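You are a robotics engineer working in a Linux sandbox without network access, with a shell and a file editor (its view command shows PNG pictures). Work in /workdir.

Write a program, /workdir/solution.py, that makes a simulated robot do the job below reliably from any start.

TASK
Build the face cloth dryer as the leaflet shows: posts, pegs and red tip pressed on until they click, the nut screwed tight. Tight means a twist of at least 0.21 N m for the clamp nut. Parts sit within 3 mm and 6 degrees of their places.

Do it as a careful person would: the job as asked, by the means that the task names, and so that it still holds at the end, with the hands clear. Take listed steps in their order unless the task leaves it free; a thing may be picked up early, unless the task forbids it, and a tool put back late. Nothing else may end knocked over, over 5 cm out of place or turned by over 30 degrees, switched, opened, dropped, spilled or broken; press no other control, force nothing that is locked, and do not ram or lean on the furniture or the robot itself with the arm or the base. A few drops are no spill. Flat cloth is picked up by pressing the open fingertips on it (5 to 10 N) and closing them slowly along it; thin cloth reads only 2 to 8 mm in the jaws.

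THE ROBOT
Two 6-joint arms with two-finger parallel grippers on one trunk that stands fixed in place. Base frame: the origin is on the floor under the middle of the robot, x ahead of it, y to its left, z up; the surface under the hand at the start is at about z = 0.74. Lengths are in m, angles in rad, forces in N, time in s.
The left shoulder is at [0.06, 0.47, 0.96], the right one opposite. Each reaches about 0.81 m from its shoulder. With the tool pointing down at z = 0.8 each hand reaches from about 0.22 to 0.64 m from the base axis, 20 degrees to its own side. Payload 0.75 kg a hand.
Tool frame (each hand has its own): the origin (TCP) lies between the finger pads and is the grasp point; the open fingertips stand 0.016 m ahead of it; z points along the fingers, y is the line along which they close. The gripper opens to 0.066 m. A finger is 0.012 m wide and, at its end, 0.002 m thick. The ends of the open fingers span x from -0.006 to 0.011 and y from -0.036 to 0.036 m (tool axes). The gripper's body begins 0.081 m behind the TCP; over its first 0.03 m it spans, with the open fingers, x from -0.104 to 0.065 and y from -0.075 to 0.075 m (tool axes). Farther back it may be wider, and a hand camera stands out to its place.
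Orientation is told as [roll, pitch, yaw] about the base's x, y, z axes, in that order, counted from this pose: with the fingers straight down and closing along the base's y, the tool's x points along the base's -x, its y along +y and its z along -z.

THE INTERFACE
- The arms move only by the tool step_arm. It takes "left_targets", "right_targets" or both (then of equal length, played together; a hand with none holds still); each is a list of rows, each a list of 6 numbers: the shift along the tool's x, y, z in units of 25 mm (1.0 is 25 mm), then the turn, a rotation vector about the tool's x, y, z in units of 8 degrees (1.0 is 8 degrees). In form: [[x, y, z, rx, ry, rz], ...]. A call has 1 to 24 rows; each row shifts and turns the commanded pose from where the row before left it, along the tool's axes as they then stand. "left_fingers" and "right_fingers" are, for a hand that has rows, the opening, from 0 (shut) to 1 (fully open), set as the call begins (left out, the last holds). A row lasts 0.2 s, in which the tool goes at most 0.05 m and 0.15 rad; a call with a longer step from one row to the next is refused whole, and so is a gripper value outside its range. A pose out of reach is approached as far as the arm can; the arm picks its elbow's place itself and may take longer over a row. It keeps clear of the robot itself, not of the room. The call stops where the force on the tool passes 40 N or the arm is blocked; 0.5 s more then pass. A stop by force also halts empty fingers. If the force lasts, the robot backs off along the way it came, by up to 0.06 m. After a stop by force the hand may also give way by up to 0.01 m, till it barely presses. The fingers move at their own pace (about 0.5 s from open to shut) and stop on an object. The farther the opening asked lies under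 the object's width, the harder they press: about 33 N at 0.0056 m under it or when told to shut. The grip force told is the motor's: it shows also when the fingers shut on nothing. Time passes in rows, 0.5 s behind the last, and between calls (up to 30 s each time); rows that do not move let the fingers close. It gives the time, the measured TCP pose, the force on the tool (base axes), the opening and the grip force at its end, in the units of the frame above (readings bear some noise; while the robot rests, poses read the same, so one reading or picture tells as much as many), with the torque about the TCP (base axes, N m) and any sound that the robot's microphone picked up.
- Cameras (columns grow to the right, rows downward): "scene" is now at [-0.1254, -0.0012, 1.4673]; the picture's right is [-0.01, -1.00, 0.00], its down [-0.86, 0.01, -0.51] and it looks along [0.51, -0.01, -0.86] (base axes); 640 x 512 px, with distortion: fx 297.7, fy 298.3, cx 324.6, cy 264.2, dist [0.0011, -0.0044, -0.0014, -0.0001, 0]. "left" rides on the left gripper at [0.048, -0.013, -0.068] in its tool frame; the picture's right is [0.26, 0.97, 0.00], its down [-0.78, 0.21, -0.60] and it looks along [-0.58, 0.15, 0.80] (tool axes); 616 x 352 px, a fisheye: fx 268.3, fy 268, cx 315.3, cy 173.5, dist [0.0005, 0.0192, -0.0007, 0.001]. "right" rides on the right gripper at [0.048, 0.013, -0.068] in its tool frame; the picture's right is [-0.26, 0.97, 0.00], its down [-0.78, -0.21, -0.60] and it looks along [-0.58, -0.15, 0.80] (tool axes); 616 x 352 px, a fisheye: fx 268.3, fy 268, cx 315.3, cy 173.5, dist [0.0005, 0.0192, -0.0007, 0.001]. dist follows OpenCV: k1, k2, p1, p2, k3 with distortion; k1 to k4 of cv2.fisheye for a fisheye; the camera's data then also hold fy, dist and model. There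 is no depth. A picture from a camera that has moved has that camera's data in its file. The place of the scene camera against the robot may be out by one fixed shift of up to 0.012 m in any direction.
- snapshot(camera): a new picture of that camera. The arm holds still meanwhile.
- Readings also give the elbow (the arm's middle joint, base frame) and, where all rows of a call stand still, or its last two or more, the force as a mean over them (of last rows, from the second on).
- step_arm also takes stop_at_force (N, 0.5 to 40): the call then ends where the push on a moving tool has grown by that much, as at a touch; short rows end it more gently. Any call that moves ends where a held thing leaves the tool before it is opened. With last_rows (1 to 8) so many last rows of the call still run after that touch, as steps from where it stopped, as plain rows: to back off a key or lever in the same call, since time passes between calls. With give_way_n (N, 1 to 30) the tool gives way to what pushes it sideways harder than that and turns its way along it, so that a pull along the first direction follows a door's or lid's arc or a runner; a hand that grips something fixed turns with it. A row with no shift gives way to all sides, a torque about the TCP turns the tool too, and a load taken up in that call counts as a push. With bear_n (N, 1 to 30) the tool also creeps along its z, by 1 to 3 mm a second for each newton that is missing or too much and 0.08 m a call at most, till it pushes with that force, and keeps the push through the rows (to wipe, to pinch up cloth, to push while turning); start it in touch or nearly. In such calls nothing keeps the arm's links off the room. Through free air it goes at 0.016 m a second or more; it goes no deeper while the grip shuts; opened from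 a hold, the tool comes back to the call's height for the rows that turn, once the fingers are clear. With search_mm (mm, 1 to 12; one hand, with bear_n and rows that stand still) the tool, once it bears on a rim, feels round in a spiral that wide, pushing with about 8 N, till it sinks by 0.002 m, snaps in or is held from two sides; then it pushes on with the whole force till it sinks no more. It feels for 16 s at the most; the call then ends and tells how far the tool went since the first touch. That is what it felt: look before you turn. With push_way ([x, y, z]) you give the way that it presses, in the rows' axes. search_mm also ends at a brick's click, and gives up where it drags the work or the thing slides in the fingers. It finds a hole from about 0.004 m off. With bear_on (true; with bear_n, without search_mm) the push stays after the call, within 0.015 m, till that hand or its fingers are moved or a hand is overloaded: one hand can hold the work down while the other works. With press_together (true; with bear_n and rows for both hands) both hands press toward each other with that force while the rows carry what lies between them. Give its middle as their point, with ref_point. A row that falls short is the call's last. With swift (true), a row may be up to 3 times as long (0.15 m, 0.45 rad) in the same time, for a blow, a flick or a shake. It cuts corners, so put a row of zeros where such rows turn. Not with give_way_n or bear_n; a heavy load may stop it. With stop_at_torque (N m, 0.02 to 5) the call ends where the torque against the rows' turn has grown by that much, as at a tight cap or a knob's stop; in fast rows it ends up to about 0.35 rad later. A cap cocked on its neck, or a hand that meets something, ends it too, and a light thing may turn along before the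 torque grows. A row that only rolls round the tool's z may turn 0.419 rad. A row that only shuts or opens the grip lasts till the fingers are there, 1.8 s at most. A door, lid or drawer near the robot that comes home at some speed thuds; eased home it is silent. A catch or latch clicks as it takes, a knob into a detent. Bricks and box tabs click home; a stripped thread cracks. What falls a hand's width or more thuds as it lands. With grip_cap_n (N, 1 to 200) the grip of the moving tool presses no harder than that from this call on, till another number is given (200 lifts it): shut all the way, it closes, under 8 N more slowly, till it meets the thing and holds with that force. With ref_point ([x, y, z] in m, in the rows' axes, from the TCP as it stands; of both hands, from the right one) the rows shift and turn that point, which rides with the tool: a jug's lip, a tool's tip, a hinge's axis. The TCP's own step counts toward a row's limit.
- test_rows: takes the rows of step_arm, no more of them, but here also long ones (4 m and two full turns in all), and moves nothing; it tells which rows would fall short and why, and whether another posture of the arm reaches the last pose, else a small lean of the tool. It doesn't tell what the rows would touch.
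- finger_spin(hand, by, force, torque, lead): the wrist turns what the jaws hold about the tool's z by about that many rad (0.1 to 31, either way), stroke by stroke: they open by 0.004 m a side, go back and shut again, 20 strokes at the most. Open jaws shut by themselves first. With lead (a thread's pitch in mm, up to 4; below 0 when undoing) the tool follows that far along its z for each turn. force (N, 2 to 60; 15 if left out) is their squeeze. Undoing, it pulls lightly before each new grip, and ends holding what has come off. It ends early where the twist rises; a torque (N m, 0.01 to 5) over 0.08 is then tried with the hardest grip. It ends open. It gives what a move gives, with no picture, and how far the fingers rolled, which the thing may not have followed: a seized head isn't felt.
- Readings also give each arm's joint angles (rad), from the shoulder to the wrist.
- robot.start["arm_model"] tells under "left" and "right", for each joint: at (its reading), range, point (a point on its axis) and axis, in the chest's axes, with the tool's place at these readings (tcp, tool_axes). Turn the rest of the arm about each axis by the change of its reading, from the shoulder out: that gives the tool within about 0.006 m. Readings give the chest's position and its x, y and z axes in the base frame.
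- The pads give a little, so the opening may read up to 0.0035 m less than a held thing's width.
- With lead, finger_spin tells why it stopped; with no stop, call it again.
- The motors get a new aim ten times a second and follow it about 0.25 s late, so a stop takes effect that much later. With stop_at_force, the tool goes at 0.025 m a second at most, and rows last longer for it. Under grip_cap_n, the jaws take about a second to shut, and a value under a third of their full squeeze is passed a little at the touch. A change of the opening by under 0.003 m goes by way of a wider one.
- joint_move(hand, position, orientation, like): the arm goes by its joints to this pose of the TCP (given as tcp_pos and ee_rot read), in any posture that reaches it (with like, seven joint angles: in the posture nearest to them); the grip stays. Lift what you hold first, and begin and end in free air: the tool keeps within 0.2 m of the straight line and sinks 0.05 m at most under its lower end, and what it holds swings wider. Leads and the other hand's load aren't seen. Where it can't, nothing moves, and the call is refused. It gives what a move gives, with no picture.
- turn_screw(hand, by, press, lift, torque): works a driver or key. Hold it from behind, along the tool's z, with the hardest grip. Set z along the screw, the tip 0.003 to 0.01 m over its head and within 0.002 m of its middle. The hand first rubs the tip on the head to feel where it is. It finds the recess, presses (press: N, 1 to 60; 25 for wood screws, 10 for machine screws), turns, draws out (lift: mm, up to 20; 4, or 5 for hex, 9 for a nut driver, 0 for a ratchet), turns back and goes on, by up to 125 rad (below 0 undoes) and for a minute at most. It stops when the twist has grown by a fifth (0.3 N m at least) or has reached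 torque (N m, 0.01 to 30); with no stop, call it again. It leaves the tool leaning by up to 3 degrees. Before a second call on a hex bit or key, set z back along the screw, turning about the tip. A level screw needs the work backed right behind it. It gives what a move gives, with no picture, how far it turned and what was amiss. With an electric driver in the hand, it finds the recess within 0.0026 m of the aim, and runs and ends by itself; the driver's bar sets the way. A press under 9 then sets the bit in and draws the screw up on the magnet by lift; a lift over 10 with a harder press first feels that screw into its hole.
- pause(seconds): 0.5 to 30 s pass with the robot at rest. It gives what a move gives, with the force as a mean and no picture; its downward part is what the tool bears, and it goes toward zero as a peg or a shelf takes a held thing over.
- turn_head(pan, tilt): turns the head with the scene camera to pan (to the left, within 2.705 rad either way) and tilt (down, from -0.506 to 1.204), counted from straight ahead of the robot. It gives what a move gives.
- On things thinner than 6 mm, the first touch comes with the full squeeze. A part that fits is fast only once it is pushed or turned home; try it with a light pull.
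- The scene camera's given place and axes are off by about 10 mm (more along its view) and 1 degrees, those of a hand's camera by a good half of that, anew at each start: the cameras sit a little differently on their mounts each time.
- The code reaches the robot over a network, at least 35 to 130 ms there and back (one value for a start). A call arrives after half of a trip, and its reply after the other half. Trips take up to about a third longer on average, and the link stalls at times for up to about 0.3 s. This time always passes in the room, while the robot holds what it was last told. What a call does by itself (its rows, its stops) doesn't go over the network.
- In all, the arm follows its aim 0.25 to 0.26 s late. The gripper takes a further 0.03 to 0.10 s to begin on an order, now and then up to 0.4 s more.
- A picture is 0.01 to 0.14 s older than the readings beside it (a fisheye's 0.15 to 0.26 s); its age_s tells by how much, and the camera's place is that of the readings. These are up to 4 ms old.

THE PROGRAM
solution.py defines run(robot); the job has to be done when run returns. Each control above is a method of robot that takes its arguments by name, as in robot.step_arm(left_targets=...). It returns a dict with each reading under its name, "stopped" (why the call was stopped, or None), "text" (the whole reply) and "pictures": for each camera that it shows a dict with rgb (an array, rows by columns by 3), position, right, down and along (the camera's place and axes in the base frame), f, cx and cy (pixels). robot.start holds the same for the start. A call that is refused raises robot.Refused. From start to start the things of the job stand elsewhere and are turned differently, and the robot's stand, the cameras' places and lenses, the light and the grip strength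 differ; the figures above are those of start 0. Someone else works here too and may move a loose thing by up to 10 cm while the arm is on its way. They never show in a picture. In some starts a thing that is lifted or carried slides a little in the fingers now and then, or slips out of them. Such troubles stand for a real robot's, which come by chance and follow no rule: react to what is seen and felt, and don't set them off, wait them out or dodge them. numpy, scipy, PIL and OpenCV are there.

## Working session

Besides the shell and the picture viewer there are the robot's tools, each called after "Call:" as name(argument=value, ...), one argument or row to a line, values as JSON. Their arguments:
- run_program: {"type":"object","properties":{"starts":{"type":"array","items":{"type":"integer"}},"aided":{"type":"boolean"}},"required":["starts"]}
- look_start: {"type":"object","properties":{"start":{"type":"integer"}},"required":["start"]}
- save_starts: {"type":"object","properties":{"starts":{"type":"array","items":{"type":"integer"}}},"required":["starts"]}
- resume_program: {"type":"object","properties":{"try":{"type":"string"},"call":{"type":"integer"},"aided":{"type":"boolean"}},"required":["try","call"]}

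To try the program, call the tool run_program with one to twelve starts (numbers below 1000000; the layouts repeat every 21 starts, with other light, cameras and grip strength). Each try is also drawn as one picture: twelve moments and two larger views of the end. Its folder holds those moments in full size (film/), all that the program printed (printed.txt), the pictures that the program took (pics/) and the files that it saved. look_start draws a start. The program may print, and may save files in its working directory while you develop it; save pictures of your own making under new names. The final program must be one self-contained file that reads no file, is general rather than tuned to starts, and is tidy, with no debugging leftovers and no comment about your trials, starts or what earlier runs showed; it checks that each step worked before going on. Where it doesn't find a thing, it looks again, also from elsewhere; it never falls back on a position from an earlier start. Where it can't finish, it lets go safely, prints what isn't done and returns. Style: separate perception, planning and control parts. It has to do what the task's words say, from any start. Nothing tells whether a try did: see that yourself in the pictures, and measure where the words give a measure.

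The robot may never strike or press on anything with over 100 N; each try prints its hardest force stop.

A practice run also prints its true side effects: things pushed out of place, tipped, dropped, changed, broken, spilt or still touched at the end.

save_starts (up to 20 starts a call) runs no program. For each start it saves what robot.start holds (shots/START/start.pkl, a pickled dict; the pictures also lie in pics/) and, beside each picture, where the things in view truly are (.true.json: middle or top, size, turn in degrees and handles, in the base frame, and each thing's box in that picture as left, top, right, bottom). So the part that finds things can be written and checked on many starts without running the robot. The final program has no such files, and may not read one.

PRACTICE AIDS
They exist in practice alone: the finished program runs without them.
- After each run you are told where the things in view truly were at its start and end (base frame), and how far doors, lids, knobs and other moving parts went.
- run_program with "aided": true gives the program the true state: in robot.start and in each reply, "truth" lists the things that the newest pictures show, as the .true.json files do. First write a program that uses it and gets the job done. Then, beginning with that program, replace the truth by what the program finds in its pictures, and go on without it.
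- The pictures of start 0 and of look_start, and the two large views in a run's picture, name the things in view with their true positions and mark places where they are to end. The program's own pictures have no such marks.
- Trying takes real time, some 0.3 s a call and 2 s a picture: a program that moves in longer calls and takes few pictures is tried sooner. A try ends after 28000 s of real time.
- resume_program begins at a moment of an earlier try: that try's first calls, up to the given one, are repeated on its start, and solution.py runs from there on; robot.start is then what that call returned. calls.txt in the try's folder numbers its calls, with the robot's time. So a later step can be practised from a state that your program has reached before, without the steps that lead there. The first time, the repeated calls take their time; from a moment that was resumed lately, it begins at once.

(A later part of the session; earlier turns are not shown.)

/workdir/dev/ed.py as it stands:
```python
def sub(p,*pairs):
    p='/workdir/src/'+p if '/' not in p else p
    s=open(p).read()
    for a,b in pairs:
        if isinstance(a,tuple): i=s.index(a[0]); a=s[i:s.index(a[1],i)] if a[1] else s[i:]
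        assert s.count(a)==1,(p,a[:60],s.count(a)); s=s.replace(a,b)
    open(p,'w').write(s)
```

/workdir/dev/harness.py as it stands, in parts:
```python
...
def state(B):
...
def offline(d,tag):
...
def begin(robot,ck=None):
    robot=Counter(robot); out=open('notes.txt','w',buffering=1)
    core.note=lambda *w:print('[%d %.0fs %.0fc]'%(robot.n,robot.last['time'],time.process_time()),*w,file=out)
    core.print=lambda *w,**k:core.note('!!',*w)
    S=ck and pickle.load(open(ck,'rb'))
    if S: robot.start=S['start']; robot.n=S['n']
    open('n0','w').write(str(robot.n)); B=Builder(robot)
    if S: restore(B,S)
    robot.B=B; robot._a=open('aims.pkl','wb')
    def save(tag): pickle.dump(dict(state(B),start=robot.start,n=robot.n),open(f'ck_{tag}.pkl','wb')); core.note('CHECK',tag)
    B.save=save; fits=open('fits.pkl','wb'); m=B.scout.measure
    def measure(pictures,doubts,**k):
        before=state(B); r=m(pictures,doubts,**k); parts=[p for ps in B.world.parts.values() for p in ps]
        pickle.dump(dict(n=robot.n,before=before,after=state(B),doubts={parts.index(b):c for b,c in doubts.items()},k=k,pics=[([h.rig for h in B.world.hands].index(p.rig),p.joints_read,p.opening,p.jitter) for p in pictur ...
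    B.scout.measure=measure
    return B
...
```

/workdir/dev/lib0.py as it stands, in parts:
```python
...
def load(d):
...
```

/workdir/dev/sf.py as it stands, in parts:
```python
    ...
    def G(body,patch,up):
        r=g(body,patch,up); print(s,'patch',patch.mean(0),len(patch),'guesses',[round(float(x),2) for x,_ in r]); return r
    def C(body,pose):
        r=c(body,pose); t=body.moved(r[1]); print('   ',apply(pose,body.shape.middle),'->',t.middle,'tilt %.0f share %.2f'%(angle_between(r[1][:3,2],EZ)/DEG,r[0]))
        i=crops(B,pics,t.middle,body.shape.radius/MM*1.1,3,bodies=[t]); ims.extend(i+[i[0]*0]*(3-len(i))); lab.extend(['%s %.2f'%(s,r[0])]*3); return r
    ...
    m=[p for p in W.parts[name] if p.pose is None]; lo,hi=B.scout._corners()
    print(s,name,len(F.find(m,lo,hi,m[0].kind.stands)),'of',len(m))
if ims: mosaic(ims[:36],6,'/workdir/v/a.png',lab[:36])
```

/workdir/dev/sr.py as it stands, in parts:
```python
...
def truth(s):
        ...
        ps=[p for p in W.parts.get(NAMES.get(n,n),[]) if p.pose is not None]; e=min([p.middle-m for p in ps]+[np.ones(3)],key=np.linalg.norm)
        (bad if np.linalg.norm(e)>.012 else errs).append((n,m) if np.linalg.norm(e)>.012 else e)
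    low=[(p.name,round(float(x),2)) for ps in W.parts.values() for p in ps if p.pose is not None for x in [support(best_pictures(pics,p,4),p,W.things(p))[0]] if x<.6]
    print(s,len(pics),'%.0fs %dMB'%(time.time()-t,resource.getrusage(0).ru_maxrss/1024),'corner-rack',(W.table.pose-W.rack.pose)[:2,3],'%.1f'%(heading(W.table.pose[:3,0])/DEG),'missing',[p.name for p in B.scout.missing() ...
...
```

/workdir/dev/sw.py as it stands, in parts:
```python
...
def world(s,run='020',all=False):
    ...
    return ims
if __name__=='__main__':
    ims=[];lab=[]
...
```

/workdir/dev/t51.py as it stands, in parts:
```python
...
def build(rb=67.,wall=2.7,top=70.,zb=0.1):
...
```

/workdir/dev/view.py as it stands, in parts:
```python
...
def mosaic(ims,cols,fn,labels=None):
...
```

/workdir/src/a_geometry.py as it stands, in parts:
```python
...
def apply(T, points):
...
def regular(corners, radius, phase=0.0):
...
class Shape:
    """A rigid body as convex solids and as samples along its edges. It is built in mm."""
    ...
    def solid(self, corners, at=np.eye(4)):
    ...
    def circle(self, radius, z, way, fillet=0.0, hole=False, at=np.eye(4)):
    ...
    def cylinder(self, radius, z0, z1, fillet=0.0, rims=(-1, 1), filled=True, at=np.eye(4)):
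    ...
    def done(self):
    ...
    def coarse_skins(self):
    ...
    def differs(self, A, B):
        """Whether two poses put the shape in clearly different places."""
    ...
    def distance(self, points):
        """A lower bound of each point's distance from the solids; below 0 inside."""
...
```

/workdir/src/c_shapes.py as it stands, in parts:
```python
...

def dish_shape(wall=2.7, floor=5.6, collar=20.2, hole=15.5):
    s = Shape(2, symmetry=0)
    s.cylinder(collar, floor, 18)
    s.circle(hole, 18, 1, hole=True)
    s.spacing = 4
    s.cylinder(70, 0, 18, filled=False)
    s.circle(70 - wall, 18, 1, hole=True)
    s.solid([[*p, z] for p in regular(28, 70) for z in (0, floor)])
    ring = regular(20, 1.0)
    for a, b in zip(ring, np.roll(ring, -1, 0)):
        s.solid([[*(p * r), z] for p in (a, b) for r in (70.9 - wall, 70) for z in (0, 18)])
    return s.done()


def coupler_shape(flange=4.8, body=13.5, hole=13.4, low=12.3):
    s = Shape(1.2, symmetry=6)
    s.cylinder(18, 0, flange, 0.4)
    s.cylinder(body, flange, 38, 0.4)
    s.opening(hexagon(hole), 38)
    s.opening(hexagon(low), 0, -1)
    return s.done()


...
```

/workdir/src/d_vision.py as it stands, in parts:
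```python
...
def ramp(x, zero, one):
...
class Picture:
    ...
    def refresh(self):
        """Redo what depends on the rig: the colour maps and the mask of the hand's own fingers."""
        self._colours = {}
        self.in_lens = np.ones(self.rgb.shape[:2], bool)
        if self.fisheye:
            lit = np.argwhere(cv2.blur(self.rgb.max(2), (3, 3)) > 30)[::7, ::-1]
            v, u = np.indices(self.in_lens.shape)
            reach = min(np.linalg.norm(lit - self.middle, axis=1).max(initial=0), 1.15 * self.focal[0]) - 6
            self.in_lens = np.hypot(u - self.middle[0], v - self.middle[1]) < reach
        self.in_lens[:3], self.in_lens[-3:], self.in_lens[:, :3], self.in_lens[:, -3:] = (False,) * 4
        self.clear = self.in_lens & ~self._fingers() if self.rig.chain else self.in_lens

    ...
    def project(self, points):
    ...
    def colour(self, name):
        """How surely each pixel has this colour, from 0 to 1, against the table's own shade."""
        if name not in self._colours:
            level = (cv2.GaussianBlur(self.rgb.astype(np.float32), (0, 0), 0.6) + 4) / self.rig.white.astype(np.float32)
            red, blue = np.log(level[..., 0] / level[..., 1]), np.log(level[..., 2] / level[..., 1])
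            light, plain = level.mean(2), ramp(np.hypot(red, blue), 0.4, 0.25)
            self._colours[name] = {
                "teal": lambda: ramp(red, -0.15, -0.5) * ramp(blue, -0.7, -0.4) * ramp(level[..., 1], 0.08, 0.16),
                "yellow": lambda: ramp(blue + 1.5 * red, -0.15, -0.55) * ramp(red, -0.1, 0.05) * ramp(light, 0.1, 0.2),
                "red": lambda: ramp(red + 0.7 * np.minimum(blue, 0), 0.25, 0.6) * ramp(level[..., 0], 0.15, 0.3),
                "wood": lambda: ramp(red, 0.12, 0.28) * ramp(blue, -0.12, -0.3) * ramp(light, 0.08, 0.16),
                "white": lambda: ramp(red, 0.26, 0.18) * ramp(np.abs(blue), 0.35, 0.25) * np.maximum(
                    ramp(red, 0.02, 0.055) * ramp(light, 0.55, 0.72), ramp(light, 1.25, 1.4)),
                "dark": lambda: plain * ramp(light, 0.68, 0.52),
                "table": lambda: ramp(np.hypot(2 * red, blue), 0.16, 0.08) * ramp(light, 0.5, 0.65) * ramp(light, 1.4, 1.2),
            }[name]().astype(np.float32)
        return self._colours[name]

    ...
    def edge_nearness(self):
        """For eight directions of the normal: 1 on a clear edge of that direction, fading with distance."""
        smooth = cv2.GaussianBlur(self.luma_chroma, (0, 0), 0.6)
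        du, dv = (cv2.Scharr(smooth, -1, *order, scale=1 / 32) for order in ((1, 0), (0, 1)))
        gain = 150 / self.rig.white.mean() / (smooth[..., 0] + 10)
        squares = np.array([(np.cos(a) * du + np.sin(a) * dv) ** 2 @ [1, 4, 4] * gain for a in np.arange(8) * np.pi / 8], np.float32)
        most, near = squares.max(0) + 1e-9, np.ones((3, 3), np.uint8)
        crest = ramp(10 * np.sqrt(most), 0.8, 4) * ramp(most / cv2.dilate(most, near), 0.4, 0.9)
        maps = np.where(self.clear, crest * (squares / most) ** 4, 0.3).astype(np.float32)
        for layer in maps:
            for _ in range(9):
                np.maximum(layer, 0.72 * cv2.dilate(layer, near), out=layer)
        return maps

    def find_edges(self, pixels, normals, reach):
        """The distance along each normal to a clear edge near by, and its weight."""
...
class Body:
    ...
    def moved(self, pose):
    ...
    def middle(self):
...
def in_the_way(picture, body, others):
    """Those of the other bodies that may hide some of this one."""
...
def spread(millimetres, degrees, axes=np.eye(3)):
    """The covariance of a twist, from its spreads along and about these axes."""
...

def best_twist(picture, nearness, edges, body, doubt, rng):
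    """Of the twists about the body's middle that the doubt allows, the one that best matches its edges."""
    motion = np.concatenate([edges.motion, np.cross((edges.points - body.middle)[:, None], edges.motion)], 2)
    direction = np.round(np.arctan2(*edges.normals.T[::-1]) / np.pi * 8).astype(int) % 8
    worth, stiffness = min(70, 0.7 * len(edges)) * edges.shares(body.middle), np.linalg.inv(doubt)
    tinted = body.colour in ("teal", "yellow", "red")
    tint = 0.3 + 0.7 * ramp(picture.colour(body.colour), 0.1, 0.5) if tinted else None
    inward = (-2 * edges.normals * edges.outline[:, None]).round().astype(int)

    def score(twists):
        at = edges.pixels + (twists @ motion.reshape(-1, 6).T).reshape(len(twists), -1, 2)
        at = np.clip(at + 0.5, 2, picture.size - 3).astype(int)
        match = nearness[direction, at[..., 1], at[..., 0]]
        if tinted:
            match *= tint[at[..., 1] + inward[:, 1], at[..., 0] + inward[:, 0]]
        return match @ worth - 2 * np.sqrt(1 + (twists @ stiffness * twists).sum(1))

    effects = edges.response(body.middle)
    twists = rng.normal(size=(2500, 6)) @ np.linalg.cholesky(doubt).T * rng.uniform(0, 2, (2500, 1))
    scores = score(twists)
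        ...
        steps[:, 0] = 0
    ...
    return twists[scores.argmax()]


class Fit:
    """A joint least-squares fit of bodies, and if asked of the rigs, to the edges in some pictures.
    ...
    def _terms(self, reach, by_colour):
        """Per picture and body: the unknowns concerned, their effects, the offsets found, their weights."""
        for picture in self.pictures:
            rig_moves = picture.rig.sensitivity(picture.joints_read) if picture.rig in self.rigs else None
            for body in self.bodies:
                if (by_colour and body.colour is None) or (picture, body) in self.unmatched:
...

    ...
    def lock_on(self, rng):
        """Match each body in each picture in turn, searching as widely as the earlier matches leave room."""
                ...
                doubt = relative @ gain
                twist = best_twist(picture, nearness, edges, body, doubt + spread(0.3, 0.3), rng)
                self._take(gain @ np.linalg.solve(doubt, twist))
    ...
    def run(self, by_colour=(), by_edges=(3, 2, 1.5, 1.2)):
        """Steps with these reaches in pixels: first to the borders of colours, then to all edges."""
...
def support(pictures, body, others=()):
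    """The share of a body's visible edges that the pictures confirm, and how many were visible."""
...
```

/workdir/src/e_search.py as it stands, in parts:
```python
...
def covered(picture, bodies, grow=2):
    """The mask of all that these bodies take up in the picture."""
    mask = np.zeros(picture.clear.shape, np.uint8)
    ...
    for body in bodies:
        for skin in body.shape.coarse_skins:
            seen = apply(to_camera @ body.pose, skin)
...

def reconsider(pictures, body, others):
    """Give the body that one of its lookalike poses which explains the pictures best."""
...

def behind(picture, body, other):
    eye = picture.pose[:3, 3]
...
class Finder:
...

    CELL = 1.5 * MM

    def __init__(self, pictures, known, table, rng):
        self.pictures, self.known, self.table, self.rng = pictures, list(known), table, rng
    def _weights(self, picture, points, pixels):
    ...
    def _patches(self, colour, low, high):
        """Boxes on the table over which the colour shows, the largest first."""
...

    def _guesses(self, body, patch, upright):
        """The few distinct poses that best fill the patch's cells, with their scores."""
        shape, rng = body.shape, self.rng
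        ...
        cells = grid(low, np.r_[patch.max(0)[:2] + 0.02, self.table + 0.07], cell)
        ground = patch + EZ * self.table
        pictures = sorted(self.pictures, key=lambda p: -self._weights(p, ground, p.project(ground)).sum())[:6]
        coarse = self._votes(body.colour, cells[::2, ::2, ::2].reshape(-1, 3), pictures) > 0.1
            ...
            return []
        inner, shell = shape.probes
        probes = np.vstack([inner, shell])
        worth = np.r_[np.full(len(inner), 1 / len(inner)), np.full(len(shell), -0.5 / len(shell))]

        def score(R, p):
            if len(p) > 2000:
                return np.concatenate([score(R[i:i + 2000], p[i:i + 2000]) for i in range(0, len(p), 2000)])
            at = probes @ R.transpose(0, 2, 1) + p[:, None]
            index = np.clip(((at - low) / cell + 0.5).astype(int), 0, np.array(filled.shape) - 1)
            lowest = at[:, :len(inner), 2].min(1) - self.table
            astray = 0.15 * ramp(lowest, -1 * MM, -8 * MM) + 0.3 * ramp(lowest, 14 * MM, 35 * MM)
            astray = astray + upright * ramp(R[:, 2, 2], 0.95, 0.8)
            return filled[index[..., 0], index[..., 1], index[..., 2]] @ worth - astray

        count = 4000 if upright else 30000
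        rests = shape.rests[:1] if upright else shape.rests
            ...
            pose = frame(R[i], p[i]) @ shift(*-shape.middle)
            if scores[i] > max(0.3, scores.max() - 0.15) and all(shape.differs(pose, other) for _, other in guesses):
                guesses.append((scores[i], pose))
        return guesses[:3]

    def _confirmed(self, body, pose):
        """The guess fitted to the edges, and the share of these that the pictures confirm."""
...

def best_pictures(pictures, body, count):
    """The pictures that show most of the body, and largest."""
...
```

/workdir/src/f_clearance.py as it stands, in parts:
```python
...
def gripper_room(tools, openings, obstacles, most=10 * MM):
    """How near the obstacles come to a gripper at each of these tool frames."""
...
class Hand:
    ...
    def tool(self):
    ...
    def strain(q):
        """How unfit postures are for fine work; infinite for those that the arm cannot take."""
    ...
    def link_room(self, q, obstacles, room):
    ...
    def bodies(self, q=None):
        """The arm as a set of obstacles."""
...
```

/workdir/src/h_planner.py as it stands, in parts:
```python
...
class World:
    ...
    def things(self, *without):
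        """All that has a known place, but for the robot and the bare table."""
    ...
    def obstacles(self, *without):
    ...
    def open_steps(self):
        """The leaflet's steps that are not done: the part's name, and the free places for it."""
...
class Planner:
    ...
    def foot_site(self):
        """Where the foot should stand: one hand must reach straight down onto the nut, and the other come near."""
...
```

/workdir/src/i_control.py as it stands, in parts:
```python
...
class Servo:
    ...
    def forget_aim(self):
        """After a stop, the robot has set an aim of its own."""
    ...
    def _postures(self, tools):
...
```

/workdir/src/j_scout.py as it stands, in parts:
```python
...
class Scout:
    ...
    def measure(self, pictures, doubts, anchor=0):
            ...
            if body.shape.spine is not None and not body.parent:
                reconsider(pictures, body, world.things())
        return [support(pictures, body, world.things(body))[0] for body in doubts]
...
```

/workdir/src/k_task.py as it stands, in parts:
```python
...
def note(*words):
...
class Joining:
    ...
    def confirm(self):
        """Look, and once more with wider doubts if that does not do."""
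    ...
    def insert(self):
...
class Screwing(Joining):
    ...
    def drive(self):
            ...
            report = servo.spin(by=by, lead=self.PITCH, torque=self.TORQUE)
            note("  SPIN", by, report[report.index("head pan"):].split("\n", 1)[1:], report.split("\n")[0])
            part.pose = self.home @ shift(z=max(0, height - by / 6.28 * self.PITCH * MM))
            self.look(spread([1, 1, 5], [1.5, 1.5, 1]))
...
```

```bash
cd /workdir/dev; python - <<'E'
from ed import sub
sub('c_shapes.py',(('def dish_shape','def coupler_shape'),'''def dish_shape():
    s = Shape(2, symmetry=0)
    s.cylinder(20.2, 5.6, 18)
    s.circle(15.5, 18, 1, hole=True)
    s.spacing = 4
    s.circle(66.5, 0, -1)
    s.circle(70, 18, 1)
    s.circle(67, 18, 1, hole=True)
    s.solid([[*p, z] for p in regular(28, 66.5) for z in (0, 5.6)])
    ring = regular(20, 1.0)
    for a, b in zip(ring, np.roll(ring, -1, 0)):
        s.solid([[*(p * r), z] for p in (a, b) for r, z in ((64.5, 0), (66.5, 0), (67.9, 18), (70, 18))])
    return s.done()


'''))
sub('d_vision.py',
('''        self._colours = {}
''','''        self._colours, self._nearness = {}, None
'''),
('''        """For eight directions of the normal: 1 on a clear edge of that direction, fading with distance."""
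''','''        """For eight directions of the normal: 255 on a clear edge of that direction, fading with distance."""
        if self._nearness is not None:
            return self._nearness
'''),
('''                np.maximum(layer, 0.72 * cv2.dilate(layer, near), out=layer)
        return maps
''','''                np.maximum(layer, 0.72 * cv2.dilate(layer, near), out=layer)
        self._nearness = (255 * maps).astype(np.uint8)
        return self._nearness
'''),
('def best_twist(picture, nearness, edges','def best_twist(picture, edges'),
('match = nearness[direction, at[..., 1], at[..., 0]]','match = picture.edge_nearness()[direction, at[..., 1], at[..., 0]] / np.float32(255)'),
('''        for picture in self.pictures:
            nearness = picture.edge_nearness()
            for body''','''        for picture in self.pictures:
            for body'''),
('best_twist(picture, nearness, edges, body, doubt + ','best_twist(picture, edges, body, doubt + '),
('}[name]().astype(np.float32)','}[name]().astype(np.float32)'),
)
sub('e_search.py',
('''    """The mask of all that these bodies take up in the picture."""''','''    """The mask of all that these bodies take up in the picture; of a board, only its sockets count."""'''),
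('for skin in body.shape.coarse_skins:','for skin in body.shape.coarse_skins[:-1 if body.colour == "wood" else None]:'),
(('def reconsider','def behind'),'''class Judge:
    """Rates rival poses of a body by how much of its colour they cover and how many edges they match."""

    def __init__(self, pictures, body, others):
        self.pictures, self.others, self.gains = pictures, [other for other in others if other is not body], []
        near = [other for other in self.others if np.linalg.norm(other.middle - body.middle) < 0.25]
        for picture in pictures if body.colour else ():
            shows = picture.colour(body.colour)
            alike = covered(picture, [other for other in near if other.colour == body.colour], 0)
            before = covered(picture, [other for other in in_the_way(picture, body, near) if not behind(picture, other, body)])
            self.gains.append((picture, (shows * ~alike - (1 - shows) * ~before) * picture.clear))

    def coverage(self, trials):
        totals = np.array([sum(gain[covered(picture, [trial], 0)].sum() for picture, gain in self.gains) for trial in trials])
        return totals / max(totals.max(), 1)

    def merits(self, trials):
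        return self.coverage(trials) + [support(self.pictures, trial, self.others)[0] for trial in trials]

    def reconsider(self, body):
        """Give the body that one of its lookalike poses which explains the pictures best."""
        trials = [body.moved(body.pose @ change) for change in body.shape.lookalikes]
        best = trials[:1] + [trials[1 + i] for i in np.argsort(-self.coverage(trials)[1:])[:3]]
        for trial in best[1:]:
            Fit(self.pictures, {trial: spread(3, 8)}, self.others, steady=True).run((), (3, 2, 1.5, 1.2))
        body.pose = best[np.argmax(self.merits(best) + 0.03 * np.eye(len(best))[0])].pose


'''),
(('''        inner, shell = shape.probes
        probes = np''','''        count = 4000'''),'''        inner, shell = shape.probes
        probes, ground = np.vstack([inner, shell]), self._ground(cells[:, :, 0])
        worth = np.r_[np.full(len(inner), 1 / len(inner)), np.full(len(shell), -0.5 / len(shell))]

        def score(R, p):
            if len(p) > 2000:
                return np.concatenate([score(R[i:i + 2000], p[i:i + 2000]) for i in range(0, len(p), 2000)])
            at = probes @ R.transpose(0, 2, 1) + p[:, None]
            i, j, k = np.clip(((at - low) / cell + 0.5).astype(int), 0, np.array(filled.shape) - 1).transpose(2, 0, 1)
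            lowest = (at[..., 2] - ground[i, j])[:, :len(inner)].min(1)
            astray = 0.3 * ramp(lowest, 0, -6 * MM) + 0.2 * ramp(lowest, 5 * MM, 20 * MM) + 3 * (p[:, 2] - self.table - 0.015)
            astray = astray + upright * (ramp(R[:, 2, 2], 0.95, 0.8) + 0.1 * ramp(R[:, 2, 2], 1, 0.95) ** 0.5)
            return filled[i, j, k] @ worth - astray

'''),
('''    def _guesses(self''','''    def _ground(self, places):
        """The height of the table, or of a board on it, at these places."""
        ground = np.full(places.shape[:-1], self.table)
        for board in (body for body in self.known if body.colour == "wood"):
            local = apply(inv(board.pose), places)[..., :2]
            ground[((local > board.shape.low[:2] + 2 * MM) & (local < board.shape.high[:2] - 2 * MM)).all(-1)] = board.pose[2, 3]
        return ground

    def _guesses(self'''),
('''        ground = patch + EZ * self.table
        pictures = sorted(self.pictures, key=lambda p: -self._weights(p, ground, p.project(ground)).sum())[:6]''',
'''        patch = patch + EZ * self.table
        pictures = sorted(self.pictures, key=lambda p: -self._weights(p, patch, p.project(patch)).sum())[:6]'''),
('"""The few distinct poses that best fill the patch\'s cells, with their scores."""','"""The few distinct poses that best fill the patch\'s cells."""'),
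('''all(shape.differs(pose, other) for _, other in guesses):
                guesses.append((scores[i], pose))''','''all(shape.differs(pose, other) for other in guesses):
                guesses.append(pose)'''),
(('    def _confirmed','def best_pictures'),'''    def _confirmed(self, body, guesses):
        """The best of the guesses once fitted to the edges, and the share of these that the pictures confirm."""
        trials = [body.moved(pose) for pose in guesses]
        pictures = best_pictures(self.pictures, trials[0], 4)
        judge, jitters = Judge(pictures, trials[0], self.known), [picture.jitter for picture in pictures]
        for trial in trials:
            Fit(pictures, {trial: spread(4, 5 if body.kind.stands else 8)}, self.known, steady=True).run((5, 3), (2.5, 2, 1.5, 1.2))
            judge.reconsider(trial)
        trials.append(body.moved(guesses[0]))
        Fit(pictures, {trials[-1]: spread(3, 5)}, self.known, steady=True).lock_on(self.rng).run((), (1.2,))
        best = trials[judge.merits(trials).argmax()]
        Fit(pictures, {best: spread(1, 2)}, self.known, jitter=3).run((), (2, 1.5, 1.2))
        share, count = support(pictures, best, self.known)
        for picture, jitter in zip(pictures, jitters):
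            picture.jitter = jitter
        return share * min(1, count / 40), best.pose

    def find(self, bodies, low, high, upright=False):
        """Give poses to as many of these like bodies as show between two corners."""
        waiting, weak, colour = list(bodies), [], bodies[0].colour
        self._free = {picture: picture.clear & ~covered(picture, picture.other_hands) for picture in self.pictures}
        self._mask(self.known, colour)
        patches = self._patches(colour, low, high)
        while patches and waiting:
            patch, body = patches.pop(0), waiting[0]
            guesses = self._guesses(body, patch, upright) if len(patch) * (4 * MM) ** 2 > 0.25 * body.shape.least_shadow else []
            share, pose = self._confirmed(body, guesses) if guesses else (0, None)
            if share < self.CERTAIN:
                weak.append((share, pose))
                continue
            self._take(waiting, pose)
            rest = patch[body.shape.distance(apply(inv(pose), np.c_[patch[:, :2], np.full(len(patch), body.middle[2])])) > 6 * MM]
            if len(rest) > 4:
                patches.insert(0, rest)
        for share, pose in sorted(weak, key=lambda trial: -trial[0]):
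            if waiting and share > self.LIKELY:
                self._take(waiting, pose)

    def _mask(self, bodies, colour):
        """Leave out the pixels that known bodies explain, or in which they may hide the colour."""
        for picture, free in self._free.items():
            free &= ~covered(picture, [body for body in bodies if body.colour == colour])
            free &= ~covered(picture, [body for body in bodies if body.colour != colour], 1) | (picture.colour(colour) > 0.5)

    def _take(self, waiting, pose):
        body = waiting.pop(0)
        body.pose = pose
        self.known.append(body)
        self._mask([body], body.colour)


'''),
('''    CELL = 1.5 * MM
''','''    CELL = 1.5 * MM
    LIKELY, CERTAIN = 0.5, 0.65
'''))
sub('j_scout.py',('reconsider(pictures, body, world.things())','Judge(pictures, body, world.things()).reconsider(body)'))
sub('/workdir/dev/sf.py',("[round(float(x),2) for x,_ in r]","len(r)"),("apply(pose,body.shape.middle),'->',",""),("print(s,name,len(F.find(m,lo,hi,m[0].kind.stands)),'of',len(m))","F.find(m,lo,hi,m[0].kind.stands); print(s,name,sum(p.pose is not None for p in m),'of',len(m))"))
sub('/workdir/dev/sr.py',("np.linalg.norm(e)>.012 else errs).append((n,m) if np.linalg.norm(e)>.012 else e)","np.linalg.norm(e)>.025 else errs).append((n,m) if np.linalg.norm(e)>.025 else e)"),
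("    low=[","    bad+=[(n,'odd') for n in [0] for e in errs if np.linalg.norm(e-np.median(errs,0))>.008]\n    low=["),("if x<.6]","if x<.6 and p.colour]"))
E
cat > all.sh <<'E'
export OMP_NUM_THREADS=1
timeout 570 python sr.py 020_start1 020_start2 020_start3 020_start4 020_start5 020_start6 > /tmp/sr1.txt 2>&1 &
timeout 570 python sr.py 020_start7 020_start8 020_start9 020_start10 020_start11 020_start12 > /tmp/sr2.txt 2>&1; wait; cat /tmp/sr1.txt /tmp/sr2.txt
E
bash all.sh
```

```text
1 14 36s 470MB corner-rack [-0.076 -0.419] 0.0 missing [] bad [] err [ 1. -2.  0.] low []
2 14 33s 672MB corner-rack [-0.075 -0.421] 0.2 missing [] bad [('post coupler', (0.281, 0.248, 0.759))] err [-1.  0.  0.] low []
3 14 40s 907MB corner-rack [-0.084 -0.419] -0.4 missing ['arm'] bad [('dryer arm', (0.599, -0.254, 0.766))] err [ 3. -3.  0.] low []
4 14 32s 935MB corner-rack [-0.077 -0.418] -0.3 missing [] bad [] err [-1. -3.  0.] low []
5 14 38s 936MB corner-rack [-0.076 -0.42 ] 0.0 missing [] bad [] err [-3.  1.  0.] low []
6 13 35s 936MB corner-rack [-0.075 -0.42 ] 0.3 missing ['arm', 'peg'] bad [('dryer arm', (0.333, -0.252, 0.766))] err [1. 4. 0.] low [('hub', 0.44), ('arm', 0.56), ('peg', 0.57), ('peg', 0.54)]
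7 14 36s 517MB corner-rack [-0.076 -0.417] 0.0 missing [] bad [] err [ 2. -2. -1.] low []
8 14 33s 621MB corner-rack [-0.074 -0.417] 0.3 missing [] bad [] err [-2.  1. -1.] low []
9 14 36s 757MB corner-rack [-0.077 -0.422] -0.2 missing [] bad [] err [-5. -1. -1.] low [('peg', 0.57), ('peg', 0.59), ('peg', 0.58)]
10 14 38s 757MB corner-rack [-0.074 -0.388] 0.0 missing [] bad [] err [0. 0. 0.] low []
11 14 36s 757MB corner-rack [-0.081 -0.417] -0.6 missing [] bad [] err [-6. -7. -1.] low []
12 14 32s 871MB corner-rack [-0.081 -0.416] -0.6 missing [] bad [(0, 'odd')] err [-2. -8. -1.] low []
```

```bash
cd /workdir/dev; python - <<'E'
from sw import *
for s in (2,6,12):
    B,p=world(s); print(s,[(q.name,q.middle) for ps in B.world.parts.values() for q in ps if q.pose is not None and (s>2 or q.name=='coupler')]); 
print(truth(6)); print(truth(12))
E
python sw.py 2:.281,.248,.759:50 3:.599,-.254,.766:80 6:.333,-.252,.766:80 6:.412,-.462,.75:70
```

```text
2 [('coupler', array([ 0.703, -0.252,  0.762]))]
6 [('foot', array([0.455, 0.021, 0.758])), ('dish', array([0.598, 0.419, 0.755])), ('short post', array([0.426, 0.427, 0.814])), ('coupler', array([0.553, 0.31 , 0.766])), ('threaded post', array([0.426, 0.367, 0.829])), ('hub', array([0.638, 0.022, 0.76 ])), ('arm', array([ 0.598, -0.248,  0.766])), ('arm', array([0.31 , 0.002, 0.745])), ('arm', array([ 0.514, -0.15 ,  0.75 ])), ('arm', array([ 0.427, -0.241,  0.755])), ('arm', array([ 0.326, -0.123,  0.748])), ('cover', array([0.502, 0.208, 0.756])), ('nut', array([0.451, 0.3  , 0.754])), ('red tip', array([0.284, 0.394, 0.747])), ('peg', array([ 0.416, -0.46 ,  0.75 ])), ('peg', array([ 0.627, -0.356,  0.756])), ('peg', array([ 0.378, -0.352,  0.756])), ('peg', array([ 0.579, -0.456,  0.754])), ('peg', array([ 0.294, -0.442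,  0.748]))]
12 [('foot', array([ 0.585, -0.048,  0.758])), ('dish', array([0.696, 0.285, 0.755])), ('short post', array([0.531, 0.317, 0.814])), ('coupler', array([0.408, 0.099, 0.765])), ('threaded post', array([0.532, 0.256, 0.829])), ('hub', array([0.712, 0.136, 0.767])), ('arm', array([ 0.369, -0.479,  0.747])), ('arm', array([ 0.426, -0.401,  0.752])), ('arm', array([ 0.539, -0.188,  0.744])), ('arm', array([ 0.422, -0.156,  0.745])), ('arm', array([ 0.627, -0.32 ,  0.752])), ('arm', array([ 0.533, -0.292,  0.766])), ('cover', array([0.52 , 0.141, 0.757])), ('nut', array([0.49 , 0.415, 0.747])), ('red tip', array([0.393, 0.205, 0.746])), ('peg', array([ 0.592, -0.541,  0.747])), ('peg', array([ 0.48 , -0.316,  0.754])), ('peg', array([ 0.501, -0.495,  0.754])), ('peg', array([ 0.749, -0.548,  0.745])), ('peg', array([ 0.515, -0.372,  0.754])), ('peg', array([ 0.472, -0.22 ,  0.747]))]
{(0.454, 0.017, 0.758): 'dryer foot', (0.599, 0.411, 0.757): 'drip dish', (0.636, 0.016, 0.758): 'arm hub', (0.333, -0.252, 0.766): 'dryer arm', (0.309, 0.0, 0.745): 'dryer arm', (0.424, -0.244, 0.753): 'dryer arm', (0.325, -0.125, 0.745): 'dryer arm', (0.512, -0.153, 0.748): 'dryer arm', (0.593, -0.252, 0.766): 'dryer arm', (0.501, 0.201, 0.756): 'hub cover', (0.427, 0.42, 0.814): 'short post', (0.554, 0.303, 0.767): 'post coupler', (0.427, 0.36, 0.829): 'threaded post', (0.623, -0.36, 0.753): 'hanging peg', (0.29, -0.441, 0.75): 'hanging peg', (0.412, -0.462, 0.75): 'hanging peg'}
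{(0.585, -0.04, 0.758): 'dryer foot', (0.69, 0.293, 0.757): 'drip dish', (0.71, 0.144, 0.766): 'arm hub', (0.424, -0.15, 0.745): 'dryer arm', (0.542, -0.18, 0.745): 'dryer arm', (0.376, -0.474, 0.748): 'dryer arm', (0.431, -0.394, 0.753): 'dryer arm', (0.537, -0.283, 0.766): 'dryer arm', (0.631, -0.311, 0.753): 'dryer arm', (0.519, 0.148, 0.756): 'hub cover', (0.526, 0.323, 0.814): 'short post', (0.407, 0.104, 0.764): 'post coupler', (0.528, 0.263, 0.829): 'threaded post', (0.475, -0.213, 0.747): 'hanging peg', (0.507, -0.488, 0.755): 'hanging peg', (0.756, -0.537, 0.747): 'hanging peg'}
```

View /workdir/v/a.png

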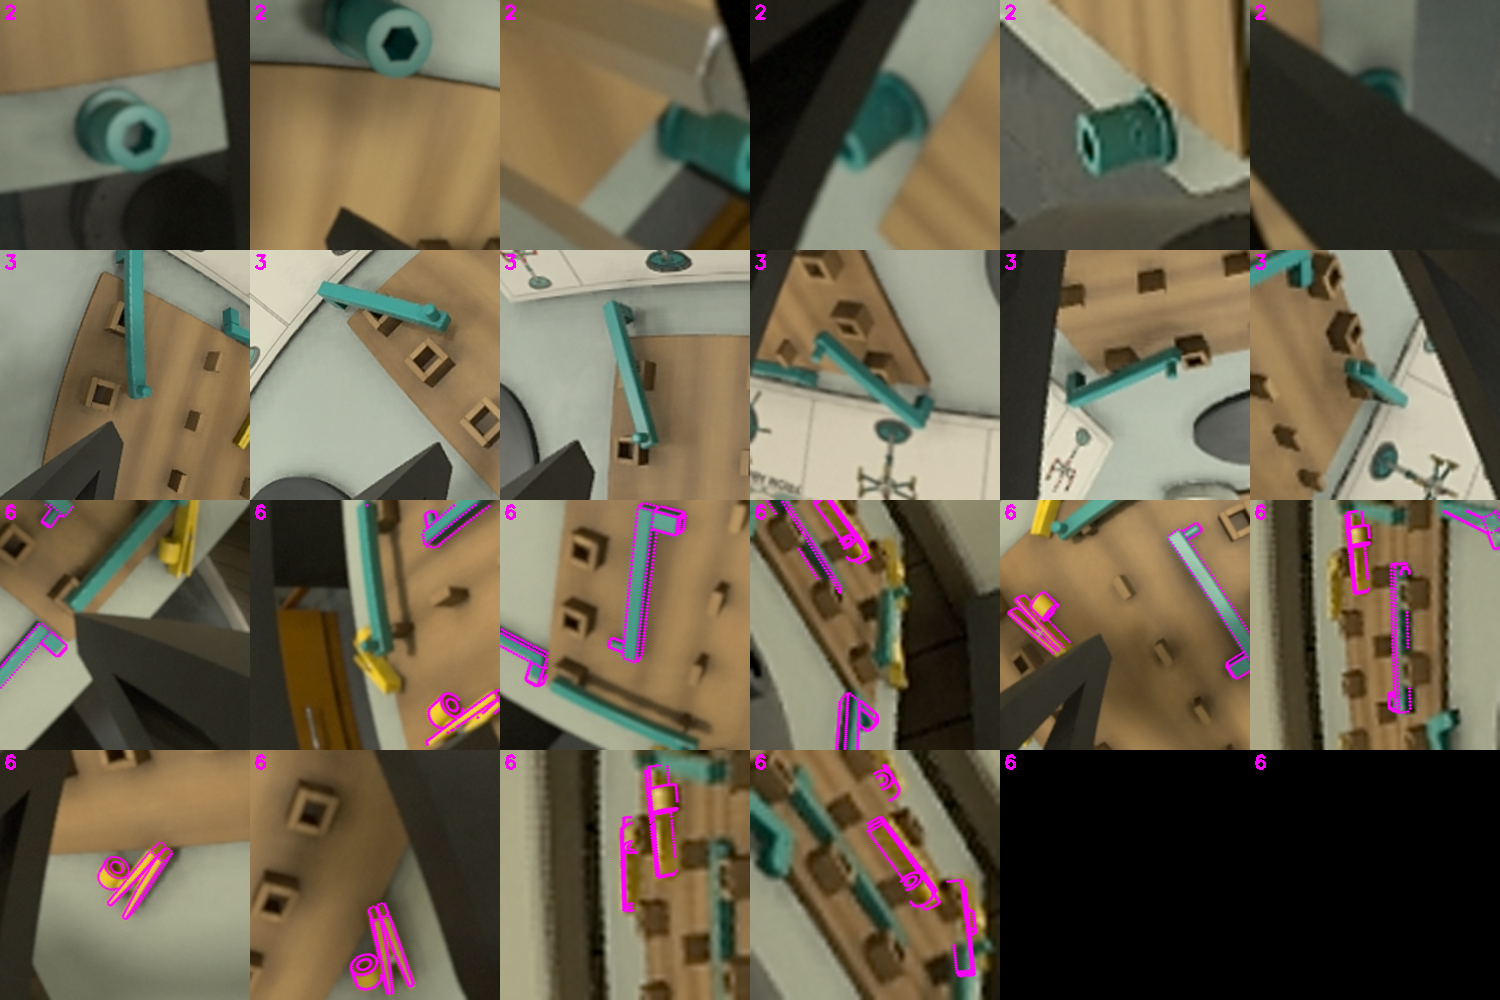

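```bash
cd /workdir/dev; python - <<'E'
from ed import sub
sub('e_search.py',('''            free &= ~covered(picture, [body for body in bodies if body.colour == colour])
            free &= ~covered(picture, [body for body in bodies if body.colour != colour], 1) | (picture.colour(colour) > 0.5)''',
'''            free &= ~covered(picture, [body for body in bodies if body.colour in (colour, "white", None)])
            free &= ~covered(picture, bodies, 1) | (picture.colour(colour) > 0.5)'''))
E
export OMP_NUM_THREADS=1; python sr.py 020_start2 020_start3 & python sr.py 020_start6; wait; python sf.py 6:arm 6:peg 6:hub:.638,.022
```

```text
2 14 34s 463MB corner-rack [-0.075 -0.421] 0.2 missing [] bad [] err [-1.  0.  0.] low []
6 13 37s 644MB corner-rack [-0.075 -0.42 ] 0.3 missing ['peg'] bad [] err [1. 4. 0.] low [('hub', 0.44), ('arm', 0.53), ('peg', 0.57)]
3 14 36s 650MB corner-rack [-0.084 -0.419] -0.4 missing [] bad [] err [ 3. -3.  0.] low []Traceback (most recent call last):
  File "/workdir/dev/sf.py", line 18, in <module>
    F.find(m,lo,hi,m[0].kind.stands); print(s,name,sum(p.pose is not None for p in m),'of',len(m))
                   ~^^^
IndexError: list index out of range
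```

View /workdir/v/a.png

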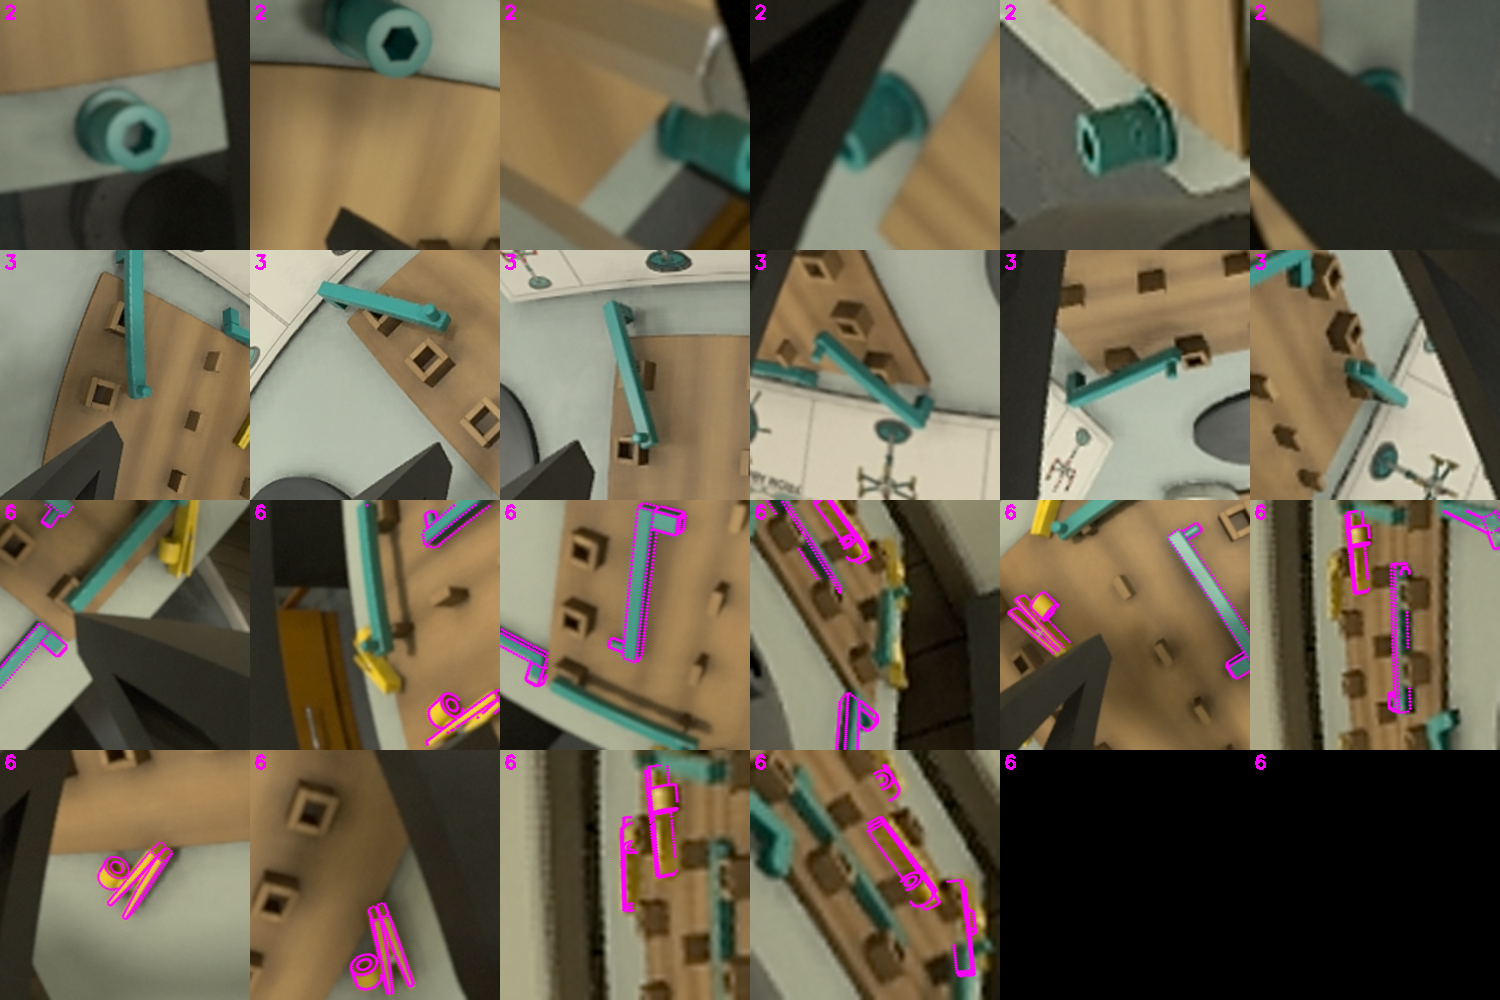

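```bash
cd /workdir/dev; cat > mock.py <<'E'
"""kinematic mock: mock.py START... ; log in /workdir/v/mock_N.txt"""
from harness import *
def mocked(s,tag='w',d='/workdir/v'):
    B=offline(d,'%s%s'%(tag,s)); W=B.world; T=[0]; B.T=T; B.worst=[]
    B.width=0
    def put(sv,q):
        h=sv.hand; h.joints=q
        if h.load: h.load.pose=h.tool@inv(h.grip)
    for sv in B.servos.values():
        sv.usual_trail=lambda q:np.zeros((2,6)); sv.forget_aim()
        def play(aims,opening=None,sv=sv,**k):
            h=sv.hand; way=np.vstack([np.linspace(a,b,int(np.abs(b-a)@h.SWEEP/.006)+2) for a,b in zip([sv.aim]+list(aims),aims)])
            if opening is not None: h.opening=opening
            ob=[b for b in W.obstacles(h.load,h.other.load,B.target)+h.other.bodies()]
            tools=h.tools(way); r=h.link_room(way,ob,gripper_room(tools,h.opening,ob))
            if r.min()<-.5*MM:
                i=r.argmin(); who=[b.name for b in ob if h.link_room(way[i:i+1],[b],gripper_room(tools[i:i+1],h.opening,[b]))[0]<-.5*MM]; core.note('## HIT',h.name,who,'%.1f'%(r.min()/MM)); B.worst.append(who[0])
            if not np.isfinite(h.strain(way)).all(): core.note('## STRAIN',h.name,way[~np.isfinite(h.strain(way))][0])
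            T[0]+=.6+.2*sum(max(1,np.abs(b-a).max()/.135) for a,b in zip([sv.aim]+list(aims),aims)); sv.aim=aims[-1]; put(sv,aims[-1])
        def jump(aim,sv=sv): play([aim],sv=sv); sv.aim_known=True; return True
        def fingers(o,sv=sv): sv.hand.opening=o or B.width; T[0]+=1.2
        def press(point,forces,tools=None,sv=sv):
            T[0]+=.6+.2*len(forces)
            if tools: sv._postures(tools); B.link.clicks+=1
        def spin(**k): T[0]+=20; return 'head pan\n'
        sv._play,sv._jump,sv.fingers,sv.press,sv.spin=play,jump,fingers,press,spin
    B.target=None; c=B.close_on
    def close_on(hand,part,grip,width,gap): B.width,B.target=width,part; return c(hand,part,grip,width,gap)
    B.close_on=close_on
    def picture(h): T[0]+=.3
    B.link.picture=picture; B.scout.measure=lambda p,d,**k:[.9]*len(d); B.scout.search_missing=lambda *a:None
    return B
if __name__=='__main__':
  for s in sys.argv[1:]:
    out=open('/workdir/v/mock_%s.txt'%s,'w',buffering=1); B=mocked(s); W=B.world; t0=time.process_time(); tr=[]; B.PATIENCE=3
    core.note=lambda *w:print('[%.0fs %.0fc]'%(B.T[0],time.process_time()-t0),*w,file=out)
    def pr(*w): core.note('!!',*w); tr.append(str(w[-1])); pickle.dump(dict(state(B),start=B.link.robot.start,n=0),open('/workdir/v/ck_t%s.pkl'%s,'wb'))
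    core.print=pr
    try: B.build()
    except Exception: core.note(traceback.format_exc()); tr.append(traceback.format_exc()[-200:])
    txt=open('/workdir/v/mock_%s.txt'%s).read()
    print(s,'%.0fs %.0fc'%(B.T[0],time.process_time()-t0),'open',[(n,len(p)) for n,p in W.open_steps()][:1],'meets',txt.count('meet '),'looks',txt.count('look '),'hits',B.worst,sorted(set(tr)),flush=True)
E
export OMP_NUM_THREADS=1; timeout 560 python mock.py 1 2 3 > /tmp/m1.txt 2>&1 & timeout 560 python mock.py 4 5 6 > /tmp/m2.txt 2>&1; wait; cat /tmp/m1.txt /tmp/m2.txt
```

```text
1 397s 17c open [('arm', 2)] meets 3 looks 11 hits [] ['there is no way to take the arm']
2 0s 2c open [('dish', 1)] meets 0 looks 0 hits [] ['the arm cannot be moved out of the way']
3 0s 4c open [('dish', 1)] meets 0 looks 0 hits [] ['the arm cannot be moved out of the way']
4 605s 26c open [('nut', 1)] meets 4 looks 16 hits [] ['there is no free way for the left arm', 'there is no way to take the nut']
5 0s 1c open [('dish', 1)] meets 0 looks 0 hits [] ['the arm cannot be moved out of the way']
6 928s 31c open [('peg', 1)] meets 8 looks 21 hits ['table', 'table'] ['no peg is to be found']
```

```bash
cd /workdir/dev; export OMP_NUM_THREADS=1; timeout 560 python mock.py 7 8 9 > /tmp/m1.txt 2>&1 & timeout 560 python mock.py 10 11 12 > /tmp/m2.txt 2>&1; wait; cat /tmp/m1.txt /tmp/m2.txt; cat > top.py <<'E'
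"""top view of worlds: top.py tag start..."""
from harness import *
def top(B,S=620):
    W=B.world; im=np.full((int(.7*S),int(1.35*S),3),255,np.uint8)
    px=lambda p:np.c_[(.68-p[:,1])*S,(.88-p[:,0])*S].astype(np.int32)
    col={'wood':(200,160,110),'white':(190,190,190),'teal':(0,150,140),'yellow':(230,190,0),'red':(220,0,0),'dark':(60,60,60),None:(120,120,220)}
    for b in [W.table]+W.things():
        for c in sorted(b.shape.corners,key=lambda c:c[:,2].max()):
            h=cv2.convexHull(px(apply(b.pose,c))); cv2.fillConvexPoly(im,h,(235,235,235) if b is W.table else col[b.colour]); cv2.polylines(im,[h],True,(0,0,0),1)
    for h in W.hands:
        for r in (.5,.6,.7): cv2.circle(im,tuple(px(h.shoulder[None])[0].tolist()),int(r*S),(255,150,150),1)
    site=B.planner.foot_site(); cv2.circle(im,tuple(px(site[None])[0].tolist()),int(.085*S),(0,0,255),1)
    return im
if __name__=='__main__':
    ims=[top(offline('/workdir/v',sys.argv[1]+s)) for s in sys.argv[2:]]
    mosaic(ims,2,'/workdir/v/a.png',sys.argv[2:])
E
python top.py t 1 2 3 4 5 7; grep -v "grip \|before\|lower\|drive\|press\|joint" ../v/mock_4.txt | tail -22
```

```text
7 501s 17c open [('arm', 1)] meets 4 looks 13 hits ['table', 'table'] ['there is no way to take the arm']
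8 142s 31c open [('hub', 1)] meets 0 looks 4 hits [] ['there is no free way for the right arm']
9 594s 22c open [('cover', 1)] meets 6 looks 15 hits ['table', 'table'] ['there is no way to take the cover']
10 0s 6c open [('dish', 1)] meets 0 looks 0 hits [] ['the arm cannot be moved out of the way']
11 46s 2c open [('dish', 1)] meets 0 looks 2 hits ['board', 'board'] ['the peg cannot be moved out of the way']
12 0s 2c open [('dish', 1)] meets 0 looks 0 hits [] ['the arm cannot be moved out of the way']
[453s 14c]   meet arm 0.90 [0. 0. 0. 0. 0. 0.]
[460s 14c]   direct 0.20 handover 2.39
[478s 15c]   RESULT arm True clicks 1 [ 0.2  0.   0.  -0.   0.  -0. ]
[478s 15c]  pick arm 2.92 right [[1.11, 0.54], [1.11, 0.54], [1.11, 0.54]]
[484s 15c]   look arm 0.90 [0. 0. 0. 0. 0. 0.]
[490s 15c]   direct inf handover 2.70
[510s 16c]   meet arm 0.90 [0. 0. 0. 0. 0. 0.]
[517s 16c]   direct inf handover 1.76
[530s 16c]   meet arm 0.90 [0. 0. 0. 0. 0. 0.]
[537s 16c]   direct 0.38 handover 2.39
[537s 21c] !! trying again: there is no free way for the left arm
[537s 21c]   direct 0.38 handover 2.39
[561s 25c]   RESULT arm True clicks 1 [-0.1 -0.1  0.   0.  -0.  -0.1]
[561s 25c]  pick cover 0.31 left [[0.16, 0.07]]
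[566s 25c]   look cover 0.90 [0. 0. 0. 0. 0. 0.]
[600s 26c]   RESULT cover True clicks 1 [-0.  -0.1  0.   0.   0.   0. ]
[600s 26c]  pick nut inf None [[inf, 0.16]]
[600s 26c] !! trying again: there is no way to take the nut
[600s 26c]  pick nut inf None [[inf, 0.16]]
[600s 26c] !! trying again: there is no way to take the nut
[600s 26c]  pick nut inf None [[inf, 0.16]]
[600s 26c] !! trying again: there is no way to take the nut
```

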